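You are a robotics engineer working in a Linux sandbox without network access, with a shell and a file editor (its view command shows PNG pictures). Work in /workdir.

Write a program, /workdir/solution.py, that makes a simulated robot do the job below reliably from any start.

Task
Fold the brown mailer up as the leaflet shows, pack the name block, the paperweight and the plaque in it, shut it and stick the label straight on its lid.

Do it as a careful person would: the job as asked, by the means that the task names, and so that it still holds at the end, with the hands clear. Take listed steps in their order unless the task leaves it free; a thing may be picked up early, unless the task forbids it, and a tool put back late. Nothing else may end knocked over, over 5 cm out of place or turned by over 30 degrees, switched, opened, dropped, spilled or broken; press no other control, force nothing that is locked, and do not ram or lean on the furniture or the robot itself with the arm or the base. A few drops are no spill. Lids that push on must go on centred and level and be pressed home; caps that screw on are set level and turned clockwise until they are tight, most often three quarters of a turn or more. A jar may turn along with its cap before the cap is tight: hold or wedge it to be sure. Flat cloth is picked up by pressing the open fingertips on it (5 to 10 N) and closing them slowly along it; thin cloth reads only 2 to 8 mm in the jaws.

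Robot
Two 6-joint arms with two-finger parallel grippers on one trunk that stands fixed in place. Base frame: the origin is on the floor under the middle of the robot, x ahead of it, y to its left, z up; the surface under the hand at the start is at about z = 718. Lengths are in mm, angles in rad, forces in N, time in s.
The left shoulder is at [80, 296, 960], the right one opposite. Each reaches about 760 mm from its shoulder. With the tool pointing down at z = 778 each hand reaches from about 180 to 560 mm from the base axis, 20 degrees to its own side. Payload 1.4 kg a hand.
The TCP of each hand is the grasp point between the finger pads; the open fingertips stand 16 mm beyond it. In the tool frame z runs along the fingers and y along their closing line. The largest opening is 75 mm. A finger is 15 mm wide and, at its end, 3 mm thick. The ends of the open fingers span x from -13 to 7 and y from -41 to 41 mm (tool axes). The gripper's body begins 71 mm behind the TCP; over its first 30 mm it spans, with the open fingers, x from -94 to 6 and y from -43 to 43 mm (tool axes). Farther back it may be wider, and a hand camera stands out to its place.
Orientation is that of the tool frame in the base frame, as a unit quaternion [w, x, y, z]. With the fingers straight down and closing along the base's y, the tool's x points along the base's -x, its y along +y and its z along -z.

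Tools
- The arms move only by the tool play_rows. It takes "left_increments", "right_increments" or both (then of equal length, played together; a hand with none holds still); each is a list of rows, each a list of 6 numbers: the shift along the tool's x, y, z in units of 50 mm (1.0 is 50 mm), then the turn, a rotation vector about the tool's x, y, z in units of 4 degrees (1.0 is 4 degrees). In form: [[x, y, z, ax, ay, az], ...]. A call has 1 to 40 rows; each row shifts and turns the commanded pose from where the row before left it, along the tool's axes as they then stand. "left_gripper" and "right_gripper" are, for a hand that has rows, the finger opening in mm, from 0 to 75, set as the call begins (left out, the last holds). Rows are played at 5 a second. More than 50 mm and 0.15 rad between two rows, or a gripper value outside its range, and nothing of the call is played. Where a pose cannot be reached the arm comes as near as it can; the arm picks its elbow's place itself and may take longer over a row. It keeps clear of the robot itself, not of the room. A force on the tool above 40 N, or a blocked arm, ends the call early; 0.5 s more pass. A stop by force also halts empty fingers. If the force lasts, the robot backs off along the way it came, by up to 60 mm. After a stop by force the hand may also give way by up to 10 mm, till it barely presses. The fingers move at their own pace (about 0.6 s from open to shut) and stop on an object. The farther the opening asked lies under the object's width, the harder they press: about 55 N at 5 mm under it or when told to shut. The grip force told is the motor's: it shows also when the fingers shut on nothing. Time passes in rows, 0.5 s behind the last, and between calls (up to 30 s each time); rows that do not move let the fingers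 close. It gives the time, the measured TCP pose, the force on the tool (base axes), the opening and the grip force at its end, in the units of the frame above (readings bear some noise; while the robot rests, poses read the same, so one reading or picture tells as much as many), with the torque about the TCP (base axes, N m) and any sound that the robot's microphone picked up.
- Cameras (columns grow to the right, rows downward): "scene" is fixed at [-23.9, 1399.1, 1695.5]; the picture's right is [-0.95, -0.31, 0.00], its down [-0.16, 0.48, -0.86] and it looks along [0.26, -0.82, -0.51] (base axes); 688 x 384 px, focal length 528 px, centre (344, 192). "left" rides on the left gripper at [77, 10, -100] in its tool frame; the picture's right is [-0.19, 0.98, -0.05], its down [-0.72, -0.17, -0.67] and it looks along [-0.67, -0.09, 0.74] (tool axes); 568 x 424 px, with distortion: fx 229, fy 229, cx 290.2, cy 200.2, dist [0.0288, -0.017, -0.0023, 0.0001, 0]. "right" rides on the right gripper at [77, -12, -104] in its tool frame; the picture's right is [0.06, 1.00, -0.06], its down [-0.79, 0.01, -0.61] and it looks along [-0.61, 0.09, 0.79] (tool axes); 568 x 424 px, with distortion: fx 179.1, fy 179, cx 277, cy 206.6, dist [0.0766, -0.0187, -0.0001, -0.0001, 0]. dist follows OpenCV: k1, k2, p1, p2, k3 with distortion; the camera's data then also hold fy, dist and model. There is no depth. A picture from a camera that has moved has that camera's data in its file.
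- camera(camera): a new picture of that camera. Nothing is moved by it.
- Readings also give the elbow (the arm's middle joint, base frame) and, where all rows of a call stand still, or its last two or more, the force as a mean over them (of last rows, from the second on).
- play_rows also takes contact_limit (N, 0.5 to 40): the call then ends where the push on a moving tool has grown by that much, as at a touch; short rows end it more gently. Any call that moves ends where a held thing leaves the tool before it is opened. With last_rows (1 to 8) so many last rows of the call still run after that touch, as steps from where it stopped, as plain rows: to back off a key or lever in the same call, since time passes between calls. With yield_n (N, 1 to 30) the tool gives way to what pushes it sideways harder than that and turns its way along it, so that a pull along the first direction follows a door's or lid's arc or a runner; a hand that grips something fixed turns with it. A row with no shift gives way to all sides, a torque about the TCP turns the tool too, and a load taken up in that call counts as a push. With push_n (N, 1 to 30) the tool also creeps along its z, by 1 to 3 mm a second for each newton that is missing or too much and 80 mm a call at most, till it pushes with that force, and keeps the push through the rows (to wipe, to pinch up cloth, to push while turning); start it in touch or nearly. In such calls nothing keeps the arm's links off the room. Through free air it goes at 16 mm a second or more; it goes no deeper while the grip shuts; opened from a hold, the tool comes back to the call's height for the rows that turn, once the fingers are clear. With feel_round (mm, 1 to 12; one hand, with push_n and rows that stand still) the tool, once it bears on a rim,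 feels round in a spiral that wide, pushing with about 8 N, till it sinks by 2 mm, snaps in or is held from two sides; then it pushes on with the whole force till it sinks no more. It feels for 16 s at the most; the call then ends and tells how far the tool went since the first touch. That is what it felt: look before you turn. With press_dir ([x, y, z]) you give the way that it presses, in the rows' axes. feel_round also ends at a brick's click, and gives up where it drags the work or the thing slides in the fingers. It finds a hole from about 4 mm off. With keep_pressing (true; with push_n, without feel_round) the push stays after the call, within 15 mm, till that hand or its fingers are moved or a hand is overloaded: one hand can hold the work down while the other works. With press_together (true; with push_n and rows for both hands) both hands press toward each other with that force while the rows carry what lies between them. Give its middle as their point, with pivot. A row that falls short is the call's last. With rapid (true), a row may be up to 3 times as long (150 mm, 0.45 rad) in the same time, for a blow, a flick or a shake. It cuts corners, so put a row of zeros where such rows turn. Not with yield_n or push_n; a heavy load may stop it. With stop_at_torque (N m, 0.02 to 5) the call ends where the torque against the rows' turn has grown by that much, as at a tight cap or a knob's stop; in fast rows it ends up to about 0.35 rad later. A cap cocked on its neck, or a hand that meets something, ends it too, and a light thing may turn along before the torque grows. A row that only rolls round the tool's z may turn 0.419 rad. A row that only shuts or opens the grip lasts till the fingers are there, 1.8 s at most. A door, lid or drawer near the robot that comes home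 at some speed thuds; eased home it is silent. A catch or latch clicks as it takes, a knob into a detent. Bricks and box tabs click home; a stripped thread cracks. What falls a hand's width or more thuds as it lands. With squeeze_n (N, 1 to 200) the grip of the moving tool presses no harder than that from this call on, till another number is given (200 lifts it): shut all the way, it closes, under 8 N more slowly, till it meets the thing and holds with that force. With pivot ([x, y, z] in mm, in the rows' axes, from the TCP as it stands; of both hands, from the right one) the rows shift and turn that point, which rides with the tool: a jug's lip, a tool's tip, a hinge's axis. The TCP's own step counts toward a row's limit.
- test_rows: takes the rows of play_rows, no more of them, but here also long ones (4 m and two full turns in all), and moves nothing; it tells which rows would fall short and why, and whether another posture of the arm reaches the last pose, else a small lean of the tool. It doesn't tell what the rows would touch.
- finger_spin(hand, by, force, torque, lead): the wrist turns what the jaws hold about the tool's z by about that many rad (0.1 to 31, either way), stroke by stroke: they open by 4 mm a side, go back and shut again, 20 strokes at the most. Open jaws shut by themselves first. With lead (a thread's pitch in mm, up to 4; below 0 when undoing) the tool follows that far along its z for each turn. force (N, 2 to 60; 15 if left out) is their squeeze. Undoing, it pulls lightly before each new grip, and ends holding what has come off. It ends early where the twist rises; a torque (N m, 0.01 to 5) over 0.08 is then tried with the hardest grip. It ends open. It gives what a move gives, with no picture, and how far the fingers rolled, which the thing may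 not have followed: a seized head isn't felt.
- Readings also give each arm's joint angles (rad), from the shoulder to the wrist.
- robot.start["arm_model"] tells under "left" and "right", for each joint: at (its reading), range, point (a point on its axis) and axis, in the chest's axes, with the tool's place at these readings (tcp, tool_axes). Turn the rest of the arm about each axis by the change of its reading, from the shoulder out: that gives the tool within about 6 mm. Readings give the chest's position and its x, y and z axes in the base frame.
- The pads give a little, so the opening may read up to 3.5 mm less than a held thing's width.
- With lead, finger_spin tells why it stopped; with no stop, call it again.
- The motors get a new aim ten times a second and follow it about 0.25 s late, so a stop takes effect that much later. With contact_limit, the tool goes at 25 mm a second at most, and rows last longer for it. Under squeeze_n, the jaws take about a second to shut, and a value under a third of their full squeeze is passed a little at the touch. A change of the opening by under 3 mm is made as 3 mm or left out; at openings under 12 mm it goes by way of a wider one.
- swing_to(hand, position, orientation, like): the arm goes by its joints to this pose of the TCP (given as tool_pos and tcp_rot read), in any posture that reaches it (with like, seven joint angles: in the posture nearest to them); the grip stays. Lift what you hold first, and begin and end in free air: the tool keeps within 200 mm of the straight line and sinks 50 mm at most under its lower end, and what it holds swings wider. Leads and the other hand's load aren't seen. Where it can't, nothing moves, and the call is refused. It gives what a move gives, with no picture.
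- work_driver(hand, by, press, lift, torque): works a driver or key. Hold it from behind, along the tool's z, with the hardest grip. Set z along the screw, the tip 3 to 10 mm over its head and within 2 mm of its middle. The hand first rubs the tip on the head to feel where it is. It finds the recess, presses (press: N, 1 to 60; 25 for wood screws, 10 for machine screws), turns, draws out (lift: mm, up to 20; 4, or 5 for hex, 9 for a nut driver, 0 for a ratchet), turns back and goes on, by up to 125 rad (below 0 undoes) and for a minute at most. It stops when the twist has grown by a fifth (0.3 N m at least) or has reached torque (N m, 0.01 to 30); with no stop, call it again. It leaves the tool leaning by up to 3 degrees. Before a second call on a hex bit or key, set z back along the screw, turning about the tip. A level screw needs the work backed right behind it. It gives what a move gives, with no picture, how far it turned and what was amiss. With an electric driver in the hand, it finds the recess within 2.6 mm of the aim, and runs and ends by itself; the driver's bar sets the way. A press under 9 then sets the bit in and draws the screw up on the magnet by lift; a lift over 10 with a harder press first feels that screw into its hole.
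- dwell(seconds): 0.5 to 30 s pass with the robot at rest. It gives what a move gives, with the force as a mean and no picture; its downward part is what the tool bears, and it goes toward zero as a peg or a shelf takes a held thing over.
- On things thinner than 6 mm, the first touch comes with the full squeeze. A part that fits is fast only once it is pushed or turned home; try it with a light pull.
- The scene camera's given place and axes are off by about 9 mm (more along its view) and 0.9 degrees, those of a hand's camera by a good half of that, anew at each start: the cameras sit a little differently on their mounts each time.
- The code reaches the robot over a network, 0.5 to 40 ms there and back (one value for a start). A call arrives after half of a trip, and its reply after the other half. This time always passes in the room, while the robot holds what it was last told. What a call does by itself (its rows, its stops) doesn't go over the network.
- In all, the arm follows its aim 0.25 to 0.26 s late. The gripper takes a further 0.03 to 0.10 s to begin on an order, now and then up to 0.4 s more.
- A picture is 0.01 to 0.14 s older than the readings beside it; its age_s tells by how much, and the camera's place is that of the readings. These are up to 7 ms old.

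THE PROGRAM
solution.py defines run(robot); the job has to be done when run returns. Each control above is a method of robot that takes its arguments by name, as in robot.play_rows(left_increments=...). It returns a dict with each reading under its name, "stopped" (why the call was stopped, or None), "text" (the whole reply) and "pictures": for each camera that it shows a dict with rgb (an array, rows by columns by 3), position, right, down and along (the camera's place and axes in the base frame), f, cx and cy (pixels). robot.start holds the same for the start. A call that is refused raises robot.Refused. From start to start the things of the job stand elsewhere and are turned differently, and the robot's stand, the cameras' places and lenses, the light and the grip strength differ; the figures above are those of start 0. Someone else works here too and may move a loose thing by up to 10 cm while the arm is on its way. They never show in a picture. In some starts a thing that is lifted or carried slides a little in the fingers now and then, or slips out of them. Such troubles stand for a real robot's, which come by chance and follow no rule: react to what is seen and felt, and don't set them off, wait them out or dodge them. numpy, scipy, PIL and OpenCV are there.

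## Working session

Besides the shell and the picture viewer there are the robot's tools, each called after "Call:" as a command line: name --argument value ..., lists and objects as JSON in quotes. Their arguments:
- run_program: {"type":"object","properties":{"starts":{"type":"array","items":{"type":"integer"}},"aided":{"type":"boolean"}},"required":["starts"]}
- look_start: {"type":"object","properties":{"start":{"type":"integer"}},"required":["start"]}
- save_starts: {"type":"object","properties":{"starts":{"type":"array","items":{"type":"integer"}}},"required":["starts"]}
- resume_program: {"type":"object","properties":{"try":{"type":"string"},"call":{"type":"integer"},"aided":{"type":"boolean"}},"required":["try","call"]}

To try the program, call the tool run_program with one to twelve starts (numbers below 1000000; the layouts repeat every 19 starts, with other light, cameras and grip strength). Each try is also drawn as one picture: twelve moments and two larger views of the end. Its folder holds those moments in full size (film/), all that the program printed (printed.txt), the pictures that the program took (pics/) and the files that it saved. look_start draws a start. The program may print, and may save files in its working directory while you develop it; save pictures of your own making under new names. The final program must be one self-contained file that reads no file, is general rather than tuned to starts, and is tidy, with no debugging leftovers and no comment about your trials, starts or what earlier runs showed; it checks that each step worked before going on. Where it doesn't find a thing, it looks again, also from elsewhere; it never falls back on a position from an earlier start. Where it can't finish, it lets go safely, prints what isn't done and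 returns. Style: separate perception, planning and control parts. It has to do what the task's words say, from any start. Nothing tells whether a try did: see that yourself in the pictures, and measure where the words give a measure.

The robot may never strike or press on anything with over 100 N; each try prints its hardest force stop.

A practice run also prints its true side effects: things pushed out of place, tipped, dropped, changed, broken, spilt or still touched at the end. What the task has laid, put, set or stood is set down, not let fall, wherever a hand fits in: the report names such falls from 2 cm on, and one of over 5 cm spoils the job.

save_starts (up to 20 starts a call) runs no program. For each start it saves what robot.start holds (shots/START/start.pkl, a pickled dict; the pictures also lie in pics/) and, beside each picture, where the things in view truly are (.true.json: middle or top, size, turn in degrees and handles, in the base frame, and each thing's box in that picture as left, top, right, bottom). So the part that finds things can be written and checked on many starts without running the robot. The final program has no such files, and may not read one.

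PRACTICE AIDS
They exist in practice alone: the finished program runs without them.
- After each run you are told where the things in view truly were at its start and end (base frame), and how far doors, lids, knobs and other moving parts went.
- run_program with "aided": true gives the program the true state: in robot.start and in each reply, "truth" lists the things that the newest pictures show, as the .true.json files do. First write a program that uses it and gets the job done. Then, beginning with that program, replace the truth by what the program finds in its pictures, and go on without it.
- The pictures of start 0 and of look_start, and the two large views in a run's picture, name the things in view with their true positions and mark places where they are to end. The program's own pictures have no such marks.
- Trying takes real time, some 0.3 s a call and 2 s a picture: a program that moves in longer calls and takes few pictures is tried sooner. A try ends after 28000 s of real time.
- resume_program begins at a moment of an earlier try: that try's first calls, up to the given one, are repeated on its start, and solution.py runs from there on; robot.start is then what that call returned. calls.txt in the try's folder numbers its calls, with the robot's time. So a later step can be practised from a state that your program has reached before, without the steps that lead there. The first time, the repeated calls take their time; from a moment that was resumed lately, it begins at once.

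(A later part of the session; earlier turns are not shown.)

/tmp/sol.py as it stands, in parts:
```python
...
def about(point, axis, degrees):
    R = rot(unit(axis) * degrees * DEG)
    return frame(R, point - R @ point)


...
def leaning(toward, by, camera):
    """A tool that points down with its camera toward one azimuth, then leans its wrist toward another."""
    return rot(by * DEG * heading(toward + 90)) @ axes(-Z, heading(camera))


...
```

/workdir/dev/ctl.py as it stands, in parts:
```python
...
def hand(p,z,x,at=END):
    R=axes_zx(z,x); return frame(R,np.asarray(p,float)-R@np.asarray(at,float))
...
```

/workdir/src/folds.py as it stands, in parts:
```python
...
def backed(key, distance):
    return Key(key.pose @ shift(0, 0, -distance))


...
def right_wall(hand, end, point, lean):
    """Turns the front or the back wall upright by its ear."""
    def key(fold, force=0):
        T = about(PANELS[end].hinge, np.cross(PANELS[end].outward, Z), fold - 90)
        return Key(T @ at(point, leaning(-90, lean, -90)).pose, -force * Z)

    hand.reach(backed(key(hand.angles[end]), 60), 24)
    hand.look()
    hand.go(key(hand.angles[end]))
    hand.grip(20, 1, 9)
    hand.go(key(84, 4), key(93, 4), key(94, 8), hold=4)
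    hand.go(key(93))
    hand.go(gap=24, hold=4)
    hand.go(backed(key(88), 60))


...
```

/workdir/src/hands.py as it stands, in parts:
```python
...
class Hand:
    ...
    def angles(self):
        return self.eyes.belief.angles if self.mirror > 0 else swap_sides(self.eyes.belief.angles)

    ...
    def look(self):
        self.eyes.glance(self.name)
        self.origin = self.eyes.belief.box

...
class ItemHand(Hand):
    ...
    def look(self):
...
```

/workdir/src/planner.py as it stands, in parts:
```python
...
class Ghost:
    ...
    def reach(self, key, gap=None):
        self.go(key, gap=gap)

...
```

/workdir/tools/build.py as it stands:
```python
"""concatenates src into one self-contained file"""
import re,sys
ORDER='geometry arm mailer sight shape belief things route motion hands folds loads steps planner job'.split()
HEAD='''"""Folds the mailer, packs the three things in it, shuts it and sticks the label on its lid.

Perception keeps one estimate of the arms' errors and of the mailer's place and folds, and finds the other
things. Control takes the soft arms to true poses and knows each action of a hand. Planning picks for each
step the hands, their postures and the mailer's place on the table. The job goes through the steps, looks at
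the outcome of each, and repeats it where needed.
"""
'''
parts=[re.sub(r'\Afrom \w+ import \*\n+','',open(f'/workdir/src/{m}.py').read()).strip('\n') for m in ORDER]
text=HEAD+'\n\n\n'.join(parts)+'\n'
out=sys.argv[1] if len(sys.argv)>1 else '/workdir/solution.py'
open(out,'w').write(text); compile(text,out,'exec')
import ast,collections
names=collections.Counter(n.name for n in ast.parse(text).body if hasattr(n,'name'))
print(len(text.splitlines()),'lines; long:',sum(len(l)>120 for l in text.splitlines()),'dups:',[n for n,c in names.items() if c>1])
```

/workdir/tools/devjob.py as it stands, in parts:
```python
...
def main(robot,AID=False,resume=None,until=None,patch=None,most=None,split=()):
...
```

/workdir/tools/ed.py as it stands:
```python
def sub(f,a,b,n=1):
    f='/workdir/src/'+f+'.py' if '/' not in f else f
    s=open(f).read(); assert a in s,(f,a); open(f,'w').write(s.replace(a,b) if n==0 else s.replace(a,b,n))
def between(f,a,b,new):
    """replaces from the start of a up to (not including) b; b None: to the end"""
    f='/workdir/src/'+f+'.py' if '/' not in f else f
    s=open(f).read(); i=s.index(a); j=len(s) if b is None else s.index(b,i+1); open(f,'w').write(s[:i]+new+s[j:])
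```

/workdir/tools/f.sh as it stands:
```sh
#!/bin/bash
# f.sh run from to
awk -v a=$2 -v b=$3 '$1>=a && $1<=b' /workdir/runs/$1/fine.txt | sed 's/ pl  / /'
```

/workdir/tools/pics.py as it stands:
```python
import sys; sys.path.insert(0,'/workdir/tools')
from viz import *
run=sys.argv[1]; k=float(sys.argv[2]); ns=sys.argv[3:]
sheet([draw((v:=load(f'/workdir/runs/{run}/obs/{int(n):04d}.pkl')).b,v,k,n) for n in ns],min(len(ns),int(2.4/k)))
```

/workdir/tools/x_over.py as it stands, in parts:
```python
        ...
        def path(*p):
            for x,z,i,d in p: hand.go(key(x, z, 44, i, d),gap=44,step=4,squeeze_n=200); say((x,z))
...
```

```bash
cd /workdir; cut -c1-170 runs/143_start439/log.txt
```

```text
!! 16 lost 1 4
!! 25 lost 2 4
= 36 t1723 [449,165,-90] f88 b87 l-31 rfe89 rbe89 ro90 rt94 ri86 lfe86 lbe73 lo20 lt6 li9 err[-15,-13,0,0] l-6 lfe-84 lbe-69 lo-21 li-9
!! 47 lost 1 4
= 58 t1772 [449,165,-90] err[-12,-11,0,3] l-6
STEP 10 roll the right side in @ 545
fold 545 r+1 fold_side[0, 28] r0 + l-1 pin_upright[20, 16, 50] r2
> 546 right hand out of reach, approached as far as the arm can: row 14 (row 14: joint 4 at its end (1 is at the shoulder); short by 19.0 mm and 0.052 rad)
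!! 546 a move ended early (out of reach) @ fold:103 __enter__:141 hands_for:96 park:148 travel:140
= 560 t1813 [449,165,-90] f88 b87 l-31 rbe89 ro90 rt94 ri86 lfe86 lbe73 lo20 lt6 li9 err[0,1,1,0] lfe+5 lbe+12 lo+5 li-9
fold 560 r+1 fold_side[0, 28] r0 + l-1 pin_upright[10, 16, 50] r3
glance 564 l err[0,1,1,0] lfe+5 lbe+12 lo+5 li-9
glance 572 l err[-2,4,1,0] lbe+11 lo+5 li-9
= 591 t1880 [472,163,-90] f90 lfe89 err[-1,0,1,0] lbe+6 li-9
glance 595 l err[-1,0,1,0] lbe+6 li-9
glance 599 r err[-1,0,1,0] lbe+6 li-9
!! 626 the tabs do not click home @ fold:106 fold_side:252 set_tabs:274 expect:262
= 640 t1987 [472,164,-89] lbe75 err[-1,1,1,0] lo+5
move 640 l-1 grip_wall[0] r0 [30,-53,27] [420,180,-80] 8/8
glance 644 l err[-1,0,1,0] lo+5
= 665 t2066 [413,180,-79] err[-1,1,0,0]
fold 665 r+1 fold_side[0, 28] r0 + l-1 pin_upright[20, 16, 50] r2
glance 669 l err[-1,1,0,0] lbe+5
glance 677 l err[-2,5,2,0] lbe+5
= 696 t2128 [433,182,-81] err[-1,1,1,0] lo+6
glance 700 l err[-1,1,1,0] lo+6
glance 704 r err[-1,1,1,0] lo+5
!! 712 the side is caught on the ears @ fold:106 fold_side:248 expect:262
= 726 t2202 [433,182,-81] err[0,1,1,0] lo+5
fold 726 r+1 fold_side[15, 28] r1 + l-1 pin_upright[20, 16, 50] r2
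glance 730 l err[-1,1,1,0] lo+6
glance 738 l err[-2,3,1,0] lo+5
= 757 t2268 [451,184,-83] b89 lo16 err[0,0,1,0]
glance 761 l err[0,0,1,0]
glance 765 r err[0,0,1,0]
!! 792 the tabs do not click home @ fold:106 fold_side:252 set_tabs:274 expect:262
= 806 t2374 [451,183,-82] lbe79 lo22 err[-1,1,0,0]
STEP 11 roll the left side in @ 806
END 10 !546 a move ended early (out of reach) !626 the tabs do not click home m !712 the side is caught on the ears !792 the tabs do not click home 11 [451,183,-82] f91 b
```

```bash
cd /workdir && tools/f.sh 143_start439 563 580 | cut -c1-150; tools/f.sh 143_start439 668 686 | cut -c1-150; tools/f.sh 141_start429 535 552 | cut -c1-150; sed -n 1,75p src/mailer.py; python tools/pics.py 143_start439 .8 572 677 738
```

```text
563 l[-84,-31,86] d[1,3,0] F[-1,-2,2] g24
565 l[-86,-21,27] d[-1,1,0] F[0,-3,0] g24
566 l[-86,-20,26] d[-1,3,-1] F[-1,0,1] g2/24 lfe89
567 l[-87,-19,22] d[0,-1,-2] F[0,-4,9] g2/22 f92 x446 y163
568 l[-86,-17,24] d[1,0,0] F[1,4,0] g2/22
569 l[-86,-17,24] d[1,0,0] F[0,4,-1] g24
570 l[-88,-34,85] d[-1,-2,-2] F[0,5,-1] g24
571 l[-87,-17,60] d[0,0,0] F[0,2,-2] g24
573 l[-85,-4,16] d[0,6,3] F[0,-4,1] g24 x475 y165
574 l[-86,-8,14] d[1,3,1] F[1,0,-1] g2/24 y163
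575 l[-87,-10,10] d[0,0,2] F[-2,-8,29] g2/22 tilt2
576 l[-86,-9,13] d[0,3,4] F[-1,-3,3] g2/22
577 l[-88,-6,14] d[0,2,3] F[-1,0,2] g24 x473 tilt0
578 l[-86,-44,61] d[1,-1,0] F[0,3,-2] g24
579 sw 
580 sw 
668 l[-86,-40,82] d[0,1,-1] F[-2,0,1] g24
670 l[-86,-20,26] d[0,2,0] F[-1,-4,1] g24
671 l[-86,-19,26] d[0,3,0] F[0,-1,0] g2/19
672 l[-87,-21,24] d[0,-3,0] F[0,-2,13] g2/20 x409 y178 yaw-81
673 l[-85,-20,25] d[1,-2,0] F[1,3,1] g2/19
674 l[-85,-19,25] d[1,0,0] F[0,2,0] g24
675 l[-87,-44,81] d[-1,0,-2] F[1,3,-1] g24
676 l[-87,-19,60] d[-1,0,0] F[0,-1,1] g24
678 l[-88,-2,15] d[0,4,2] F[1,-3,2] g24 x435 y182
679 l[-87,-2,15] d[1,4,2] F[1,0,3] g2/23
680 l[-87,-3,13] d[-1,4,3] F[0,-1,13] g2/24 x433
681 l[-88,-1,14] d[0,6,4] F[0,-2,2] g2/24
682 l[-88,-4,12] d[0,3,2] F[1,0,-1] g24
683 l[-85,-43,60] d[1,-1,-1] F[0,3,-2] g24
684 sw 
685 sw 
686 l[-35,-43,152] d[0,-2,0] F[-1,-3,-1] g75
535 l[-85,-52,84] d[0,0,1] F[0,0,1] g24
537 l[-84,-24,30] d[1,1,1] F[-1,-3,1] g24
538 l[-85,-24,29] d[2,2,0] F[0,0,1] g2/20 y24
539 l[-86,-20,23] d[0,-2,-1] F[-1,-2,9] g2/21 f93 x413 y26
540 l[-85,-18,24] d[1,0,0] F[1,0,1] g2/20
541 l[-85,-18,25] d[1,0,0] F[1,1,-1] g24 f88
542 l[-86,-43,80] d[0,0,-3] F[0,3,-2] g24
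543 l[-87,0,76] d[-1,2,1] F[-1,-4,0] g24
545 l[-86,25,23] d[0,1,2] F[0,-2,2] g24
546 l[-86,26,23] d[1,3,1] F[0,1,0] g2/21 lbe90
547 l[-87,19,11] d[0,2,1] F[1,-2,14] g2/20 b93
548 l[-87,20,13] d[-1,5,3] F[-1,-2,0] g2/20 x415
549 l[-87,18,12] d[-1,3,2] F[0,1,-2] g24 b88 lbe87
550 l[-86,-22,59] d[0,-2,-2] F[-1,-1,0] g24
551 l[-26,-1,32] d[-1,-1,1] F[0,-4,2] g50
from arm import *

# ======================================================================================================
# Model of the mailer: origin in the middle of its floor, x to its right, y toward its lid
# ======================================================================================================

HALF_CARD = 1.5
Panel = namedtuple('Panel', 'parent hinge outward outline')


def cut_panels():
    def mirrored(outline):
        return [(-x, y) for x, y in outline[::-1]]

    middle = {
        'floor': (None, 0, [(88, -53.5), (88, 53.5)]),
        'front': ('floor', -53.5, [(4, -97), (8, -99.5), (10.5, -103.5), (11, -107.5), (85, -107.5),
                                   (85, -53.5)]),
        'back': ('floor', 53.5, [(85, 53.5), (85, 108.5), (77, 108.5)]),
        'lid': ('back', 108.5, [(77, 108.5), (77, 204), (77, 212), (72.5, 212)]),
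        'tuck': ('lid', 212, [(72.5, 212), (71.7, 240), (69, 249.7), (62.2, 257), (52, 260.5)])}
    ear = [(85, 56.5), (130, 56.5), (133.5, 59.5), (133.5, 90.6), (109, 104), (85, 106)]
    sides = {
        'front ear': ('front', 85, [(x, -y) for x, y in ear[::-1]]),
        'back ear': ('back', 85, ear),
        'wing': ('lid', 77, [(77, 110), (84, 112), (96, 119.3), (108, 130.7), (122.3, 154.5), (122.3, 189),
                             (77, 205)]),
        'outer': ('floor', 88, [(88, -54.5), (143, -54.5), (143, -50.5), (143, 50.5), (143, 54.5),
                                (88, 54.5)]),
        'top': ('outer', 143, [(143, -50.5), (150, -50.5), (150, 50.5), (143, 50.5)]),
        'inner': ('top', 150, [(150, -50.5), (202, -47.5), (202, -36), (204.5, -34), (204.5, -20), (202, -18),
                               (202, 18), (204.5, 20), (204.5, 34), (202, 36), (202, 47.5), (150, 50.5)])}
    panels = {name: Panel(parent, y * Y, np.sign(y) * Y, np.array(half + mirrored(half)))
              for name, (parent, y, half) in middle.items()}
    for (side, sign), (name, (parent, x, outline)) in product((('right ', 1), ('left ', -1)), sides.items()):
        panels[side + name] = Panel(side + parent if parent in sides else parent, sign * x * X, sign * X,
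                                    np.array(outline if sign > 0 else mirrored(outline), float))
    return panels


PANELS = cut_panels()
NAMES = list(PANELS)
HINGES = NAMES[1:]
SLOTS = [np.array([(78.5, 16), (78.5, 38), (83.5, 38), (83.5, 16)])[::i * j] * (i, j)
         for i, j in product((1, -1), repeat=2)]


def draw_blank():
    sheet = np.zeros((800, 880), np.uint8)
    for number, panel in enumerate(PANELS.values()):
        cv2.fillPoly(sheet, [np.round((panel.outline + [220, 120]) * 2).astype(np.int32)], number + 1)
    return sheet.astype(np.int8) - 1


BLANK = draw_blank()


def panel_at(x, y):
    """The number of the panel at points of the flat blank, or -1."""
    return BLANK[(2 * y + 240.5).clip(0, 799).astype(int), (2 * x + 440.5).clip(0, 879).astype(int)]


def hangs_on(name, hinge):
    return name is not None and (name == hinge or hangs_on(PANELS[name].parent, hinge))


def panel_frames(box, angles):
    """For each panel, the frame that takes its points from the flat blank to where the folds put them."""
    frames = {'floor': box}
    for name in HINGES:
        parent, hinge, (x, y, _), _ = PANELS[name]
        fold = np.eye(4)
        fold[:3, :3] = rot(np.array([y, -x, 0]) * angles.get(name, 0) * DEG)
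        fold[:3, 3] = hinge - fold[:3, :3] @ hinge
        frames[name] = frames[parent] @ fold
```

View /workdir/v/a.png

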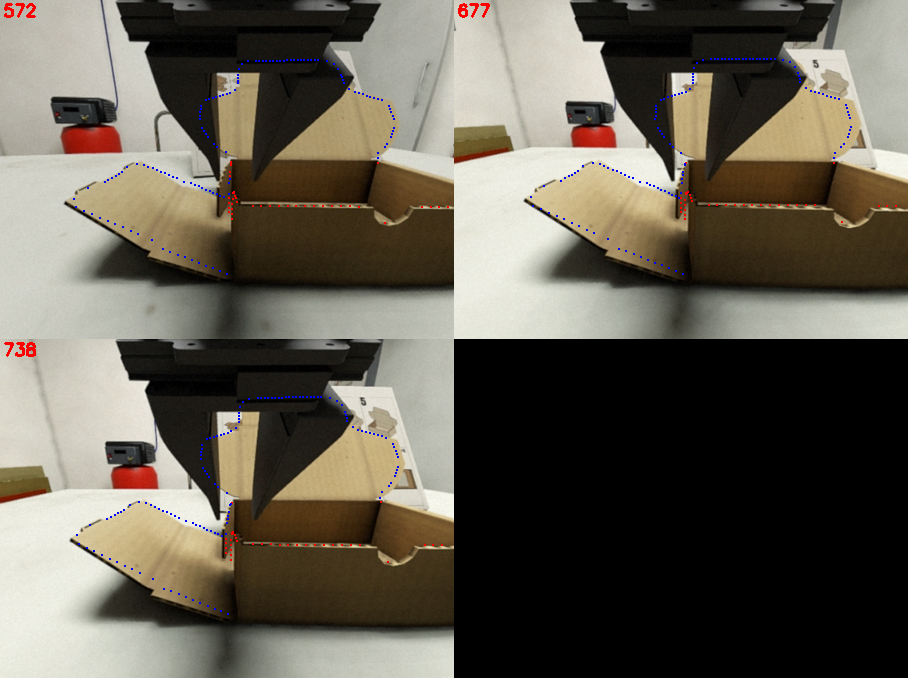

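```bash
cd /workdir && export OMP_NUM_THREADS=1 && python - <<'E'
import sys; sys.path.insert(0,'tools')
from ed import *
sub('folds','''    """Turns the front or the back wall upright by its ear."""
    def key(fold, force=0):
        T = about(PANELS[end].hinge, np.cross(PANELS[end].outward, Z), fold - 90)
        return Key(T @ at(point, leaning(-90, lean, -90)).pose, -force * Z)

    hand.reach(backed(key(hand.angles[end]), 60), 24)
    hand.look()
    hand.go(key(hand.angles[end]))
''','''    """Turns the front or the back wall upright by its ear, which may have sprung outward."""
    def key(fold, force=0, out=0):
        T = about(PANELS[end].hinge, np.cross(PANELS[end].outward, Z), fold - 90)
        return Key(T @ at(point + out * X, leaning(-90, lean, -90)).pose, -force * Z)

    hand.reach(backed(key(hand.angles[end], out=6), 60), 36)
    hand.look()
    hand.go(key(hand.angles[end], out=6))
    hand.go(key(hand.angles[end]), gap=24)
''')
E
python tools/build.py dev/built_144.py; cat > solution.py <<'E'
import sys; sys.path.insert(0,'/workdir/tools')
from devjob import main
def run(robot): main(robot,most=4)
E
```

```text
2750 lines; long: 0 dups: []
```

Call:
run_program --starts '[515,534,524,513,514,516,517,518,519,520,521,527]' --aided true

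```text
start 515: the program ran to its end; ended at 2891 s after 1274 calls; force stops 2, the hardest at 40 N; side effects: none; picture: runs/144_start515/film.png
truly, at the start (base frame, mm): brown mailer middle [346.0, 165.0, 723.0], turned -51.0 degrees; name block middle [196.0, 552.0, 731.0], turned 126.0 degrees; brown mailer inside top [349.0, 167.0, 725.0], turned -51.0 degrees; paperweight middle [304.0, 385.0, 730.0], turned -175.0 degrees; plaque middle [305.0, 564.0, 730.0], turned 176.0 degrees; label middle [355.0, -132.0, 797.0], turned -42.0 degrees; brown mailer right front ear middle [351.0, 30.0, 723.0], turned to -0.0 degrees (shut 90.0, open 0.0); brown mailer front wall middle [283.0, 114.0, 723.0], turned to 0.0 degrees (shut 90.0, open 0.0); label feeder middle [384.0, -100.0, 759.0], turned -42.0 degrees; brown mailer right outer wall middle [418.0, 74.0, 723.0], turned to -0.0 degrees (shut 90.0, open 0.0); brown mailer left inner wall middle [236.0, 303.0, 723.0], turned to 0.0 degrees (shut 90.0, open 0.0); brown mailer left wall top middle [254.0, 280.0, 723.0], turned to 0.0 degrees (shut 90.0, open 0.0); brown mailer right wall top middle [437.0, 50.0, 723.0], turned to 0.0 degrees (shut 90.0, open 0.0); brown mailer left back ear middle [341.0, 299.0, 723.0], turned to 0.0 degrees (shut 90.0, open 0.0); brown mailer left front ear middle [216.0, 200.0, 723.0], turned to -0.0 degrees (shut 90.0, open 0.0); brown mailer left outer wall middle [274.0, 255.0, 723.0], turned to -0.0 degrees (shut 90.0, open 0.0)
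truly, at the end (base frame, mm): brown mailer inside top [453.0, 103.0, 725.0], turned -39.0 degrees; label middle [464.0, 86.0, 777.0], turned -38.0 degrees; brown mailer left wall top middle [384.0, 154.0, 778.0], turned to 89.5 degrees (shut 90.0, open 0.0); brown mailer left back ear middle [403.0, 177.0, 749.0], turned to 89.5 degrees (shut 90.0, open 0.0); brown mailer left outer wall middle [381.0, 156.0, 751.0], turned to 89.5 degrees (shut 90.0, open 0.0); brown mailer left lid wing middle [392.0, 149.0, 756.0], turned to 92.8 degrees (shut 90.0, open 0.0); label feeder middle [384.0, -100.0, 759.0], turned -42.0 degrees; brown mailer lid middle [451.0, 101.0, 776.0], turned to 91.4 degrees (shut 90.0, open 0.0); brown mailer back wall middle [484.0, 141.0, 751.0], turned to 91.1 degrees (shut 90.0, open 0.0); brown mailer tuck flap middle [418.0, 61.0, 750.0], turned to 88.1 degrees (shut 90.0, open 0.0); brown mailer front wall middle [416.0, 58.0, 750.0], turned to 89.3 degrees (shut 90.0, open 0.0)
truly, parts that move: brown mailer right front ear turns from 90 (shut) to 0 (open) degrees: -0 at the start, -27.9 to 148.8 on the way, 89.5 at the end; brown mailer front wall turns from 90 (shut) to 0 (open) degrees: 0 at the start, 0 to 146.5 on the way, 89.3 at the end; brown mailer right outer wall turns from 90 (shut) to 0 (open) degrees: -0 at the start, -0 to 90.6 on the way, 89.5 at the end; brown mailer left inner wall turns from 90 (shut) to 0 (open) degrees: 0 at the start, 0 to 109.3 on the way, 89.7 at the end; brown mailer left wall top turns from 90 (shut) to 0 (open) degrees: 0 at the start, 0 to 89.5 on the way, 89.5 at the end; brown mailer right wall top turns from 90 (shut) to 0 (open) degrees: 0 at the start, -0.2 to 110.7 on the way, 89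 at the end; brown mailer left back ear turns from 90 (shut) to 0 (open) degrees: 0 at the start, -44.5 to 143.1 on the way, 89.5 at the end; brown mailer left front ear turns from 90 (shut) to 0 (open) degrees: -0 at the start, -27.9 to 152.5 on the way, 89.5 at the end

start 534: the program ran to its end; ended at 2646 s after 1146 calls; force stops 2, the hardest at 40 N; side effects: none; picture: runs/144_start534/film.png
truly, at the start (base frame, mm): brown mailer middle [346.0, 165.0, 723.0], turned -51.0 degrees; name block middle [196.0, 552.0, 731.0], turned 126.0 degrees; brown mailer inside top [349.0, 167.0, 725.0], turned -51.0 degrees; paperweight middle [304.0, 385.0, 730.0], turned -175.0 degrees; plaque middle [305.0, 564.0, 730.0], turned 176.0 degrees; label middle [355.0, -132.0, 797.0], turned -42.0 degrees; brown mailer right front ear middle [351.0, 30.0, 723.0], turned to -0.0 degrees (shut 90.0, open 0.0); brown mailer front wall middle [283.0, 114.0, 723.0], turned to 0.0 degrees (shut 90.0, open 0.0); label feeder middle [384.0, -100.0, 759.0], turned -42.0 degrees; brown mailer left lid wing middle [412.0, 341.0, 723.0], turned to 0.0 degrees (shut 90.0, open 0.0); brown mailer left back ear middle [341.0, 299.0, 723.0], turned to 0.0 degrees (shut 90.0, open 0.0); brown mailer right outer wall middle [418.0, 74.0, 723.0], turned to -0.0 degrees (shut 90.0, open 0.0); brown mailer left inner wall middle [236.0, 303.0, 723.0], turned to 0.0 degrees (shut 90.0, open 0.0); brown mailer right wall top middle [437.0, 50.0, 723.0], turned to 0.0 degrees (shut 90.0, open 0.0); brown mailer left wall top middle [254.0, 280.0, 723.0], turned to 0.0 degrees (shut 90.0, open 0.0); brown mailer right inner wall middle [456.0, 26.0, 723.0],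 turned to 0.0 degrees (shut 90.0, open 0.0)
truly, at the end (base frame, mm): label middle [492.0, 81.0, 778.0], turned -59.0 degrees; brown mailer left wall top middle [438.0, 173.0, 779.0], turned to 82.6 degrees (shut 90.0, open 0.0); brown mailer left outer wall middle [436.0, 176.0, 751.0], turned to 89.5 degrees (shut 90.0, open 0.0); brown mailer left inner wall middle [440.0, 169.0, 752.0], turned to 96.6 degrees (shut 90.0, open 0.0); brown mailer left lid wing middle [444.0, 164.0, 756.0], turned to 98.2 degrees (shut 90.0, open 0.0); label feeder middle [384.0, -100.0, 759.0], turned -42.0 degrees; brown mailer lid middle [482.0, 100.0, 776.0], turned to 91.5 degrees (shut 90.0, open 0.0); brown mailer front wall middle [435.0, 72.0, 750.0], turned to 89.4 degrees (shut 90.0, open 0.0); brown mailer tuck flap middle [438.0, 74.0, 750.0], turned to 88.0 degrees (shut 90.0, open 0.0); brown mailer back wall middle [527.0, 126.0, 751.0], turned to 91.1 degrees (shut 90.0, open 0.0)
truly, parts that move: brown mailer right front ear turns from 90 (shut) to 0 (open) degrees: -0 at the start, -7.7 to 146.8 on the way, 89.5 at the end; brown mailer front wall turns from 90 (shut) to 0 (open) degrees: 0 at the start, 0 to 138.4 on the way, 89.4 at the end; brown mailer left lid wing turns from 90 (shut) to 0 (open) degrees: 0 at the start, 0 to 167.9 on the way, 98.2 at the end; brown mailer left back ear turns from 90 (shut) to 0 (open) degrees: 0 at the start, -56.9 to 144.8 on the way, 89.5 at the end; brown mailer right outer wall turns from 90 (shut) to 0 (open) degrees: -0 at the start, -0 to 91 on the way, 89.5 at the end; brown mailer left inner wall turns from 90 (shut) to 0 (open) degrees: 0 at the start, 0 to 111.2 on the way, 96.6 at the end; brown mailer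 right wall top turns from 90 (shut) to 0 (open) degrees: 0 at the start, 0 to 93.5 on the way, 86.9 at the end; brown mailer left wall top turns from 90 (shut) to 0 (open) degrees: 0 at the start, 0 to 108.2 on the way, 82.6 at the end

start 524: the program ran to its end; ended at 2487 s after 1075 calls; force stops 1, the hardest at 40 N; side effects: none; picture: runs/144_start524/film.png
truly, at the start (base frame, mm): brown mailer middle [315.0, -92.0, 713.0], turned -105.0 degrees; name block middle [281.0, 161.0, 721.0], turned 94.0 degrees; brown mailer inside top [319.0, -93.0, 715.0], turned -105.0 degrees; paperweight middle [530.0, 44.0, 720.0], turned -143.0 degrees; plaque middle [645.0, 91.0, 720.0], turned -23.0 degrees; label middle [280.0, -502.0, 787.0], turned -77.0 degrees; brown mailer right outer wall middle [284.0, -204.0, 713.0], turned to -0.0 degrees (shut 90.0, open 0.0); brown mailer right wall top middle [276.0, -234.0, 713.0], turned to 0.0 degrees (shut 90.0, open 0.0); brown mailer right front ear middle [209.0, -175.0, 713.0], turned to -0.0 degrees (shut 90.0, open 0.0); brown mailer right inner wall middle [267.0, -263.0, 713.0], turned to 0.0 degrees (shut 90.0, open 0.0); brown mailer right back ear middle [363.0, -218.0, 713.0], turned to 0.0 degrees (shut 90.0, open 0.0); brown mailer front wall middle [237.0, -71.0, 713.0], turned to 0.0 degrees (shut 90.0, open 0.0); brown mailer back wall middle [393.0, -114.0, 713.0], turned to -0.0 degrees (shut 90.0, open 0.0); brown mailer right lid wing middle [444.0, -229.0, 713.0], turned to 0.0 degrees (shut 90.0, open 0.0); brown mailer lid middle [469.0, -135.0, 713.0], turned to -0.0 degrees (shut 90.0, open 0.0); brown mailer left outer wall middle [346.0, 20.0, 713.0],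 turned to -0.0 degrees (shut 90.0, open 0.0)
truly, at the end (base frame, mm): label middle [453.0, 25.0, 768.0], turned -61.0 degrees; label feeder middle [322.0, -492.0, 749.0], turned -77.0 degrees; brown mailer left wall top middle [400.0, 121.0, 768.0], turned to 89.3 degrees (shut 90.0, open 0.0); brown mailer left outer wall middle [398.0, 124.0, 741.0], turned to 89.5 degrees (shut 90.0, open 0.0); brown mailer left inner wall middle [402.0, 118.0, 741.0], turned to 90.3 degrees (shut 90.0, open 0.0); brown mailer left lid wing middle [406.0, 111.0, 746.0], turned to 101.7 degrees (shut 90.0, open 0.0); brown mailer lid middle [442.0, 47.0, 766.0], turned to 91.5 degrees (shut 90.0, open 0.0)
truly, parts that move: brown mailer right outer wall turns from 90 (shut) to 0 (open) degrees: -0 at the start, -0 to 90.5 on the way, 89.5 at the end; brown mailer right wall top turns from 90 (shut) to 0 (open) degrees: 0 at the start, 0 to 107.2 on the way, 89 at the end; brown mailer right front ear turns from 90 (shut) to 0 (open) degrees: -0 at the start, -27.9 to 149.2 on the way, 89.5 at the end; brown mailer right inner wall turns from 90 (shut) to 0 (open) degrees: 0 at the start, 0 to 111.6 on the way, 90.2 at the end; brown mailer right back ear turns from 90 (shut) to 0 (open) degrees: 0 at the start, -26.6 to 147.5 on the way, 89.5 at the end; brown mailer front wall turns from 90 (shut) to 0 (open) degrees: 0 at the start, 0 to 146.7 on the way, 89.3 at the end; brown mailer back wall turns from 90 (shut) to 0 (open) degrees: -0 at the start, -0 to 145.7 on the way, 91.1 at the end; brown mailer right lid wing turns from 90 (shut) to 0 (open) degrees: 0 at the start, -0.2 to 171.8 on the way, 100.7 at the end

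start 513: the program ran to its end; ended at 2998 s after 1353 calls; force stops 4, the hardest at 42 N; side effects: none; picture: runs/144_start513/film.png
truly, at the start (base frame, mm): brown mailer middle [348.0, 55.0, 719.0], turned -104.0 degrees; name block middle [280.0, 279.0, 727.0], turned -32.0 degrees; brown mailer inside top [352.0, 54.0, 721.0], turned -104.0 degrees; paperweight middle [506.0, 215.0, 726.0], turned 172.0 degrees; plaque middle [595.0, 267.0, 726.0], turned -151.0 degrees; label middle [557.0, -175.0, 793.0], turned -118.0 degrees; brown mailer right front ear middle [244.0, -30.0, 719.0], turned to -0.0 degrees (shut 90.0, open 0.0); brown mailer right outer wall middle [319.0, -58.0, 719.0], turned to -0.0 degrees (shut 90.0, open 0.0); brown mailer right wall top middle [312.0, -88.0, 719.0], turned to 0.0 degrees (shut 90.0, open 0.0); brown mailer front wall middle [270.0, 75.0, 719.0], turned to 0.0 degrees (shut 90.0, open 0.0); brown mailer right inner wall middle [304.0, -117.0, 719.0], turned to 0.0 degrees (shut 90.0, open 0.0); brown mailer right back ear middle [398.0, -70.0, 719.0], turned to 0.0 degrees (shut 90.0, open 0.0); brown mailer back wall middle [427.0, 35.0, 719.0], turned to -0.0 degrees (shut 90.0, open 0.0); brown mailer left inner wall middle [392.0, 226.0, 719.0], turned to 0.0 degrees (shut 90.0, open 0.0); brown mailer left wall top middle [385.0, 197.0, 719.0], turned to 0.0 degrees (shut 90.0, open 0.0); brown mailer left front ear middle [298.0, 179.0, 719.0], turned to -0.0 degrees (shut 90.0, open 0.0)
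truly, at the end (base frame, mm): brown mailer inside top [390.0, -77.0, 721.0], turned -81.0 degrees; brown mailer right wall top middle [399.0, -162.0, 774.0], turned to 92.0 degrees (shut 90.0, open 0.0); brown mailer right outer wall middle [400.0, -165.0, 747.0], turned to 89.5 degrees (shut 90.0, open 0.0); brown mailer right inner wall middle [399.0, -158.0, 747.0], turned to 88.1 degrees (shut 90.0, open 0.0); brown mailer right lid wing middle [398.0, -149.0, 753.0], turned to 103.3 degrees (shut 90.0, open 0.0); brown mailer front wall middle [333.0, -86.0, 746.0], turned to 89.3 degrees (shut 90.0, open 0.0); brown mailer tuck flap middle [336.0, -86.0, 746.0], turned to 88.1 degrees (shut 90.0, open 0.0); brown mailer lid middle [386.0, -78.0, 772.0], turned to 91.5 degrees (shut 90.0, open 0.0); brown mailer back wall middle [438.0, -69.0, 747.0], turned to 91.1 degrees (shut 90.0, open 0.0); brown mailer left wall top middle [372.0, 6.0, 775.0], turned to 87.2 degrees (shut 90.0, open 0.0)
truly, parts that move: brown mailer right front ear turns from 90 (shut) to 0 (open) degrees: -0 at the start, -27.9 to 150.5 on the way, 89.5 at the end; brown mailer right outer wall turns from 90 (shut) to 0 (open) degrees: -0 at the start, -0 to 90.5 on the way, 89.5 at the end; brown mailer right wall top turns from 90 (shut) to 0 (open) degrees: 0 at the start, 0 to 108.2 on the way, 92 at the end; brown mailer front wall turns from 90 (shut) to 0 (open) degrees: 0 at the start, 0 to 146.6 on the way, 89.3 at the end; brown mailer right inner wall turns from 90 (shut) to 0 (open) degrees: 0 at the start, 0 to 111.5 on the way, 88.1 at the end; brown mailer right back ear turns from 90 (shut) to 0 (open) degrees: 0 at the start, -27.5 to 148.7 on the way, 89.5 at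 the end; brown mailer back wall turns from 90 (shut) to 0 (open) degrees: -0 at the start, -0 to 146 on the way, 91.1 at the end; brown mailer left inner wall turns from 90 (shut) to 0 (open) degrees: 0 at the start, 0 to 111.4 on the way, 92 at the end

start 514: the program ran to its end; ended at 2377 s after 1026 calls; force stops 0; side effects: none; picture: runs/144_start514/film.png
truly, at the start (base frame, mm): brown mailer middle [268.0, 51.0, 714.0], turned -99.0 degrees; name block middle [263.0, 327.0, 722.0], turned -121.0 degrees; brown mailer inside top [272.0, 50.0, 716.0], turned -99.0 degrees; paperweight middle [461.0, 191.0, 721.0], turned -138.0 degrees; plaque middle [355.0, 290.0, 721.0], turned -44.0 degrees; label middle [353.0, -410.0, 788.0], turned -89.0 degrees; brown mailer right outer wall middle [250.0, -64.0, 714.0], turned to -0.0 degrees (shut 90.0, open 0.0); brown mailer right wall top middle [246.0, -94.0, 714.0], turned to 0.0 degrees (shut 90.0, open 0.0); brown mailer right back ear middle [330.0, -68.0, 714.0], turned to 0.0 degrees (shut 90.0, open 0.0); brown mailer right front ear middle [173.0, -44.0, 714.0], turned to -0.0 degrees (shut 90.0, open 0.0); brown mailer right inner wall middle [241.0, -124.0, 714.0], turned to 0.0 degrees (shut 90.0, open 0.0); brown mailer back wall middle [348.0, 39.0, 714.0], turned to -0.0 degrees (shut 90.0, open 0.0); brown mailer front wall middle [188.0, 63.0, 714.0], turned to 0.0 degrees (shut 90.0, open 0.0); brown mailer right lid wing middle [413.0, -69.0, 714.0], turned to 0.0 degrees (shut 90.0, open 0.0); brown mailer left outer wall middle [286.0, 166.0, 714.0], turned to -0.0 degrees (shut 90.0, open 0.0); brown mailer left wall top middle [290.0, 196.0, 714.0],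 turned to 0.0 degrees (shut 90.0, open 0.0)
truly, at the end (base frame, mm): label middle [404.0, -99.0, 768.0], turned -81.0 degrees; label feeder middle [396.0, -409.0, 750.0], turned -89.0 degrees; brown mailer right wall top middle [416.0, -162.0, 769.0], turned to 92.9 degrees (shut 90.0, open 0.0); brown mailer right outer wall middle [416.0, -166.0, 742.0], turned to 89.5 degrees (shut 90.0, open 0.0); brown mailer right lid wing middle [415.0, -153.0, 747.0], turned to 94.3 degrees (shut 90.0, open 0.0); brown mailer right inner wall middle [415.0, -159.0, 742.0], turned to 86.4 degrees (shut 90.0, open 0.0); brown mailer front wall middle [349.0, -87.0, 741.0], turned to 89.4 degrees (shut 90.0, open 0.0); brown mailer tuck flap middle [352.0, -86.0, 740.0], turned to 88.0 degrees (shut 90.0, open 0.0); brown mailer lid middle [403.0, -78.0, 767.0], turned to 91.5 degrees (shut 90.0, open 0.0); brown mailer back wall middle [455.0, -70.0, 742.0], turned to 91.1 degrees (shut 90.0, open 0.0); brown mailer left wall top middle [389.0, 6.0, 769.0], turned to 91.8 degrees (shut 90.0, open 0.0)
truly, parts that move: brown mailer right outer wall turns from 90 (shut) to 0 (open) degrees: -0 at the start, -0 to 90.6 on the way, 89.5 at the end; brown mailer right wall top turns from 90 (shut) to 0 (open) degrees: 0 at the start, 0 to 108.9 on the way, 92.9 at the end; brown mailer right back ear turns from 90 (shut) to 0 (open) degrees: 0 at the start, -25.1 to 146.1 on the way, 89.5 at the end; brown mailer right front ear turns from 90 (shut) to 0 (open) degrees: -0 at the start, -21.6 to 148 on the way, 89.5 at the end; brown mailer right inner wall turns from 90 (shut) to 0 (open) degrees: 0 at the start, 0 to 110.2 on the way, 86.4 at the end; brown mailer back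 wall turns from 90 (shut) to 0 (open) degrees: -0 at the start, -0 to 145.2 on the way, 91.1 at the end; brown mailer front wall turns from 90 (shut) to 0 (open) degrees: 0 at the start, 0 to 143.9 on the way, 89.4 at the end; brown mailer right lid wing turns from 90 (shut) to 0 (open) degrees: 0 at the start, -0.1 to 158.9 on the way, 94.3 at the end

start 516: the program ran to its end; ended at 2290 s after 999 calls; force stops 1, the hardest at 40 N; side effects: none; picture: runs/144_start516/film.png
truly, at the start (base frame, mm): brown mailer middle [435.0, -40.0, 731.0], turned -28.0 degrees; name block middle [375.0, 213.0, 738.0], turned 95.0 degrees; brown mailer inside top [437.0, -36.0, 732.0], turned -28.0 degrees; paperweight middle [597.0, 316.0, 737.0], turned -91.0 degrees; plaque middle [504.0, 346.0, 737.0], turned 166.0 degrees; label middle [477.0, -305.0, 805.0], turned -62.0 degrees; brown mailer left front ear middle [302.0, -60.0, 731.0], turned to -0.0 degrees (shut 90.0, open 0.0); brown mailer left outer wall middle [333.0, 14.0, 731.0], turned to -0.0 degrees (shut 90.0, open 0.0); brown mailer front wall middle [398.0, -111.0, 731.0], turned to 0.0 degrees (shut 90.0, open 0.0); brown mailer left wall top middle [305.0, 29.0, 731.0], turned to 0.0 degrees (shut 90.0, open 0.0); brown mailer left inner wall middle [278.0, 43.0, 731.0], turned to 0.0 degrees (shut 90.0, open 0.0); brown mailer left back ear middle [376.0, 81.0, 731.0], turned to 0.0 degrees (shut 90.0, open 0.0); brown mailer back wall middle [473.0, 32.0, 731.0], turned to -0.0 degrees (shut 90.0, open 0.0); brown mailer right front ear middle [494.0, -160.0, 731.0], turned to -0.0 degrees (shut 90.0, open 0.0); brown mailer right outer wall middle [538.0, -94.0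, 731.0], turned to -0.0 degrees (shut 90.0, open 0.0); brown mailer left lid wing middle [424.0, 148.0, 731.0], turned to 0.0 degrees (shut 90.0, open 0.0)
truly, at the end (base frame, mm): brown mailer middle [405.0, 24.0, 731.0], turned -61.0 degrees; label middle [415.0, 8.0, 785.0], turned -61.0 degrees; brown mailer left wall top middle [363.0, 99.0, 786.0], turned to 90.6 degrees (shut 90.0, open 0.0); label feeder middle [515.0, -285.0, 767.0], turned -62.0 degrees; brown mailer left outer wall middle [361.0, 101.0, 759.0], turned to 89.5 degrees (shut 90.0, open 0.0); brown mailer left inner wall middle [365.0, 95.0, 759.0], turned to 88.6 degrees (shut 90.0, open 0.0); brown mailer left lid wing middle [369.0, 89.0, 764.0], turned to 100.4 degrees (shut 90.0, open 0.0); brown mailer right wall top middle [446.0, -50.0, 786.0], turned to 94.2 degrees (shut 90.0, open 0.0); brown mailer lid middle [405.0, 25.0, 784.0], turned to 91.5 degrees (shut 90.0, open 0.0); brown mailer right outer wall middle [448.0, -53.0, 759.0], turned to 89.5 degrees (shut 90.0, open 0.0); brown mailer back wall middle [451.0, 50.0, 759.0], turned to 91.1 degrees (shut 90.0, open 0.0); brown mailer right inner wall middle [445.0, -47.0, 758.0], turned to 85.6 degrees (shut 90.0, open 0.0)
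truly, parts that move: brown mailer left front ear turns from 90 (shut) to 0 (open) degrees: -0 at the start, -27.9 to 151 on the way, 89.5 at the end; brown mailer left outer wall turns from 90 (shut) to 0 (open) degrees: -0 at the start, -0 to 90.5 on the way, 89.5 at the end; brown mailer front wall turns from 90 (shut) to 0 (open) degrees: 0 at the start, 0 to 146.8 on the way, 89.4 at the end; brown mailer left wall top turns from 90 (shut) to 0 (open) degrees: 0 at the start, 0 to 105.5 on the way, 90.6 at the end; brown mailer left inner wall turns from 90 (shut) to 0 (open) degrees: 0 at the start, 0 to 110.4 on the way, 88.6 at the end; brown mailer left back ear turns from 90 (shut) to 0 (open) degrees: 0 at the start, -38.3 to 146.9 on the way, 89.5 at the end; brown mailer back wall turns from 90 (shut) to 0 (open) degrees: -0 at the start, -0 to 149 on the way, 91.1 at the end; brown mailer right front ear turns from 90 (shut) to 0 (open) degrees: -0 at the start, -27.9 to 147.9 on the way, 89.5 at the end

start 517: the program ran to its end; ended at 2475 s after 1065 calls; force stops 1, the hardest at 40 N; side effects: none; picture: runs/144_start517/film.png
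truly, at the start (base frame, mm): brown mailer middle [338.0, 125.0, 726.0], turned -86.0 degrees; name block middle [283.0, 359.0, 733.0], turned -179.0 degrees; brown mailer inside top [342.0, 126.0, 727.0], turned -86.0 degrees; paperweight middle [490.0, 408.0, 732.0], turned 7.0 degrees; plaque middle [638.0, 377.0, 732.0], turned -77.0 degrees; label middle [514.0, -128.0, 800.0], turned -102.0 degrees; brown mailer right front ear middle [267.0, 11.0, 726.0], turned to -0.0 degrees (shut 90.0, open 0.0); brown mailer left inner wall middle [325.0, 302.0, 726.0], turned to 0.0 degrees (shut 90.0, open 0.0); brown mailer right outer wall middle [347.0, 10.0, 726.0], turned to -0.0 degrees (shut 90.0, open 0.0); brown mailer right wall top middle [350.0, -21.0, 726.0], turned to 0.0 degrees (shut 90.0, open 0.0); brown mailer right inner wall middle [352.0, -51.0, 726.0], turned to 0.0 degrees (shut 90.0, open 0.0); brown mailer left wall top middle [327.0, 272.0, 726.0], turned to 0.0 degrees (shut 90.0, open 0.0); brown mailer front wall middle [258.0, 119.0, 726.0], turned to 0.0 degrees (shut 90.0, open 0.0); brown mailer left outer wall middle [329.0, 241.0, 726.0], turned to -0.0 degrees (shut 90.0, open 0.0); brown mailer left front ear middle [251.0, 227.0, 726.0], turned to -0.0 degrees (shut 90.0, open 0.0); brown mailer right back ear middle [426.0, 24.0, 726.0], turned to 0.0 degrees (shut 90.0, open 0.0)
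truly, at the end (base frame, mm): label middle [359.0, 55.0, 780.0], turned -93.0 degrees; brown mailer left wall top middle [362.0, 162.0, 781.0], turned to 90.5 degrees (shut 90.0, open 0.0); brown mailer left outer wall middle [363.0, 165.0, 754.0], turned to 89.5 degrees (shut 90.0, open 0.0); brown mailer left lid wing middle [363.0, 154.0, 759.0], turned to 89.9 degrees (shut 90.0, open 0.0); brown mailer left inner wall middle [362.0, 158.0, 754.0], turned to 88.8 degrees (shut 90.0, open 0.0); brown mailer lid middle [359.0, 77.0, 779.0], turned to 91.5 degrees (shut 90.0, open 0.0); brown mailer front wall middle [305.0, 79.0, 753.0], turned to 89.4 degrees (shut 90.0, open 0.0); brown mailer tuck flap middle [308.0, 79.0, 752.0], turned to 88.0 degrees (shut 90.0, open 0.0); brown mailer back wall middle [412.0, 74.0, 754.0], turned to 91.1 degrees (shut 90.0, open 0.0); brown mailer right wall top middle [355.0, -9.0, 781.0], turned to 90.6 degrees (shut 90.0, open 0.0); brown mailer right lid wing middle [356.0, 4.0, 759.0], turned to 102.5 degrees (shut 90.0, open 0.0); brown mailer right outer wall middle [355.0, -12.0, 754.0], turned to 89.5 degrees (shut 90.0, open 0.0)
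truly, parts that move: brown mailer right front ear turns from 90 (shut) to 0 (open) degrees: -0 at the start, -27.6 to 150.2 on the way, 89.5 at the end; brown mailer left inner wall turns from 90 (shut) to 0 (open) degrees: 0 at the start, 0 to 110.8 on the way, 88.8 at the end; brown mailer right outer wall turns from 90 (shut) to 0 (open) degrees: -0 at the start, -0 to 90.5 on the way, 89.5 at the end; brown mailer right wall top turns from 90 (shut) to 0 (open) degrees: 0 at the start, -0.2 to 110.1 on the way, 90.6 at the end; brown mailer right inner wall turns from 90 (shut) to 0 (open) degrees: 0 at the start, 0 to 110.5 on the way, 88.6 at the end; brown mailer left wall top turns from 90 (shut) to 0 (open) degrees: 0 at the start, 0 to 105.3 on the way, 90.5 at the end; brown mailer front wall turns from 90 (shut) to 0 (open) degrees: 0 at the start, 0 to 146 on the way, 89.4 at the end; brown mailer left outer wall turns from 90 (shut) to 0 (open) degrees: -0 at the start, -0 to 90.5 on the way, 89.5 at the end

start 518: the program ran to its end; ended at 2303 s after 1020 calls; force stops 2, the hardest at 40 N; side effects: none; picture: runs/144_start518/film.png
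truly, at the start (base frame, mm): brown mailer middle [424.0, 35.0, 727.0], turned -129.0 degrees; name block middle [550.0, 258.0, 735.0], turned -27.0 degrees; brown mailer inside top [427.0, 32.0, 729.0], turned -129.0 degrees; paperweight middle [452.0, 266.0, 734.0], turned 74.0 degrees; plaque middle [660.0, 200.0, 734.0], turned -131.0 degrees; label middle [504.0, -354.0, 801.0], turned -87.0 degrees; brown mailer right front ear middle [294.0, 0.0, 727.0], turned to -0.0 degrees (shut 90.0, open 0.0); brown mailer right inner wall middle [313.0, -104.0, 727.0], turned to 0.0 degrees (shut 90.0, open 0.0); brown mailer right wall top middle [332.0, -80.0, 727.0], turned to 0.0 degrees (shut 90.0, open 0.0); brown mailer right outer wall middle [352.0, -56.0, 727.0], turned to -0.0 degrees (shut 90.0, open 0.0); brown mailer right back ear middle [419.0, -100.0, 727.0], turned to 0.0 degrees (shut 90.0, open 0.0); brown mailer front wall middle [361.0, 85.0, 727.0], turned to 0.0 degrees (shut 90.0, open 0.0); brown mailer back wall middle [488.0, -16.0, 727.0], turned to -0.0 degrees (shut 90.0, open 0.0); brown mailer right lid wing middle [489.0, -142.0, 727.0], turned to 0.0 degrees (shut 90.0, open 0.0); brown mailer left front ear middle [430.0, 169.0, 727.0], turned to -0.0 degrees (shut 90.0, open 0.0); brown mailer lid middle [549.0, -66.0, 727.0], turned to -0.0 degrees (shut 90.0, open 0.0)
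truly, at the end (base frame, mm): label middle [430.0, -14.0, 782.0], turned -70.0 degrees; label feeder middle [547.0, -352.0, 763.0], turned -87.0 degrees; brown mailer left wall top middle [393.0, 85.0, 783.0], turned to 86.8 degrees (shut 90.0, open 0.0); brown mailer left outer wall middle [392.0, 88.0, 755.0], turned to 89.5 degrees (shut 90.0, open 0.0); brown mailer left inner wall middle [395.0, 81.0, 756.0], turned to 92.4 degrees (shut 90.0, open 0.0); brown mailer left lid wing middle [398.0, 73.0, 760.0], turned to 101.3 degrees (shut 90.0, open 0.0); brown mailer right wall top middle [453.0, -75.0, 782.0], turned to 90.2 degrees (shut 90.0, open 0.0); brown mailer right outer wall middle [454.0, -78.0, 755.0], turned to 89.5 degrees (shut 90.0, open 0.0); brown mailer right inner wall middle [452.0, -72.0, 755.0], turned to 89.1 degrees (shut 90.0, open 0.0); brown mailer right lid wing middle [450.0, -66.0, 760.0], turned to 93.8 degrees (shut 90.0, open 0.0); brown mailer front wall middle [373.0, -14.0, 754.0], turned to 89.3 degrees (shut 90.0, open 0.0); brown mailer tuck flap middle [375.0, -13.0, 754.0], turned to 88.1 degrees (shut 90.0, open 0.0)
truly, parts that move: brown mailer right front ear turns from 90 (shut) to 0 (open) degrees: -0 at the start, -35.6 to 149.1 on the way, 89.5 at the end; brown mailer right inner wall turns from 90 (shut) to 0 (open) degrees: 0 at the start, 0 to 106.6 on the way, 89.1 at the end; brown mailer right wall top turns from 90 (shut) to 0 (open) degrees: 0 at the start, 0 to 104.9 on the way, 90.2 at the end; brown mailer right outer wall turns from 90 (shut) to 0 (open) degrees: -0 at the start, -0 to 90.5 on the way, 89.5 at the end; brown mailer right back ear turns from 90 (shut) to 0 (open) degrees: 0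 at the start, -47.4 to 149 on the way, 89.5 at the end; brown mailer front wall turns from 90 (shut) to 0 (open) degrees: 0 at the start, 0 to 148.4 on the way, 89.3 at the end; brown mailer back wall turns from 90 (shut) to 0 (open) degrees: -0 at the start, -0 to 151.4 on the way, 91.1 at the end; brown mailer right lid wing turns from 90 (shut) to 0 (open) degrees: 0 at the start, -0.4 to 159.3 on the way, 93.8 at the end

start 519: the program ran to its end; ended at 2536 s after 1100 calls; force stops 0; side effects: none; picture: runs/144_start519/film.png
truly, at the start (base frame, mm): brown mailer middle [243.0, -30.0, 719.0], turned -91.0 degrees; name block middle [233.0, 241.0, 726.0], turned -6.0 degrees; brown mailer inside top [247.0, -30.0, 720.0], turned -91.0 degrees; paperweight middle [455.0, 175.0, 725.0], turned 85.0 degrees; plaque middle [366.0, 206.0, 725.0], turned 28.0 degrees; label middle [338.0, -445.0, 792.0], turned -71.0 degrees; brown mailer right lid wing middle [402.0, -129.0, 719.0], turned to 0.0 degrees (shut 90.0, open 0.0); brown mailer right back ear middle [321.0, -139.0, 719.0], turned to 0.0 degrees (shut 90.0, open 0.0); brown mailer lid middle [403.0, -32.0, 719.0], turned to -0.0 degrees (shut 90.0, open 0.0); brown mailer back wall middle [324.0, -31.0, 719.0], turned to -0.0 degrees (shut 90.0, open 0.0); brown mailer right outer wall middle [241.0, -146.0, 719.0], turned to -0.0 degrees (shut 90.0, open 0.0); brown mailer right wall top middle [241.0, -176.0, 719.0], turned to 0.0 degrees (shut 90.0, open 0.0); brown mailer left lid wing middle [405.0, 65.0, 719.0], turned to 0.0 degrees (shut 90.0, open 0.0); brown mailer tuck flap middle [479.0, -33.0, 719.0], turned to -0.0 degrees (shut 90.0, open 0.0); brown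 mailer left back ear middle [324.0, 78.0, 719.0], turned to 0.0 degrees (shut 90.0, open 0.0); brown mailer right inner wall middle [240.0, -207.0, 719.0], turned to 0.0 degrees (shut 90.0, open 0.0)
truly, at the end (base frame, mm): brown mailer inside top [389.0, -59.0, 720.0], turned -80.0 degrees; label middle [390.0, -79.0, 773.0], turned -81.0 degrees; label feeder middle [378.0, -431.0, 755.0], turned -71.0 degrees; brown mailer right wall top middle [399.0, -144.0, 773.0], turned to 94.0 degrees (shut 90.0, open 0.0); brown mailer right outer wall middle [400.0, -147.0, 746.0], turned to 89.5 degrees (shut 90.0, open 0.0); brown mailer right inner wall middle [398.0, -140.0, 746.0], turned to 85.3 degrees (shut 90.0, open 0.0); brown mailer right lid wing middle [398.0, -131.0, 752.0], turned to 101.5 degrees (shut 90.0, open 0.0); brown mailer front wall middle [332.0, -68.0, 746.0], turned to 89.4 degrees (shut 90.0, open 0.0); brown mailer tuck flap middle [335.0, -68.0, 745.0], turned to 88.0 degrees (shut 90.0, open 0.0); brown mailer lid middle [385.0, -59.0, 771.0], turned to 91.5 degrees (shut 90.0, open 0.0); brown mailer left wall top middle [371.0, 25.0, 774.0], turned to 91.1 degrees (shut 90.0, open 0.0); brown mailer left outer wall middle [370.0, 28.0, 746.0], turned to 89.5 degrees (shut 90.0, open 0.0); brown mailer left inner wall middle [371.0, 21.0, 746.0], turned to 88.1 degrees (shut 90.0, open 0.0); brown mailer back wall middle [437.0, -51.0, 746.0], turned to 91.1 degrees (shut 90.0, open 0.0); brown mailer left lid wing middle [373.0, 13.0, 752.0], turned to 100.9 degrees (shut 90.0, open 0.0)
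truly, parts that move: brown mailer right lid wing turns from 90 (shut) to 0 (open) degrees: 0 at the start, 0 to 172 on the way, 101.5 at the end; brown mailer right back ear turns from 90 (shut) to 0 (open) degrees: 0 at the start, -22.6 to 147.5 on the way, 89.5 at the end; brown mailer lid turns from 90 (shut) to 0 (open) degrees: -0 at the start, -37.5 to 91.5 on the way, 91.5 at the end; brown mailer back wall turns from 90 (shut) to 0 (open) degrees: -0 at the start, -0 to 144.3 on the way, 91.1 at the end; brown mailer right outer wall turns from 90 (shut) to 0 (open) degrees: -0 at the start, -0 to 90.5 on the way, 89.5 at the end; brown mailer right wall top turns from 90 (shut) to 0 (open) degrees: 0 at the start, 0 to 109.5 on the way, 94 at the end; brown mailer left lid wing turns from 90 (shut) to 0 (open) degrees: 0 at the start, -0.8 to 171.2 on the way, 100.9 at the end; brown mailer tuck flap turns from 90 (shut) to 0 (open) degrees: -0 at the start, -1.3 to 116.7 on the way, 88 at the end

start 520: the program ran to its end; ended at 2197 s after 958 calls; force stops 1, the hardest at 40 N; side effects: none; picture: runs/144_start520/film.png
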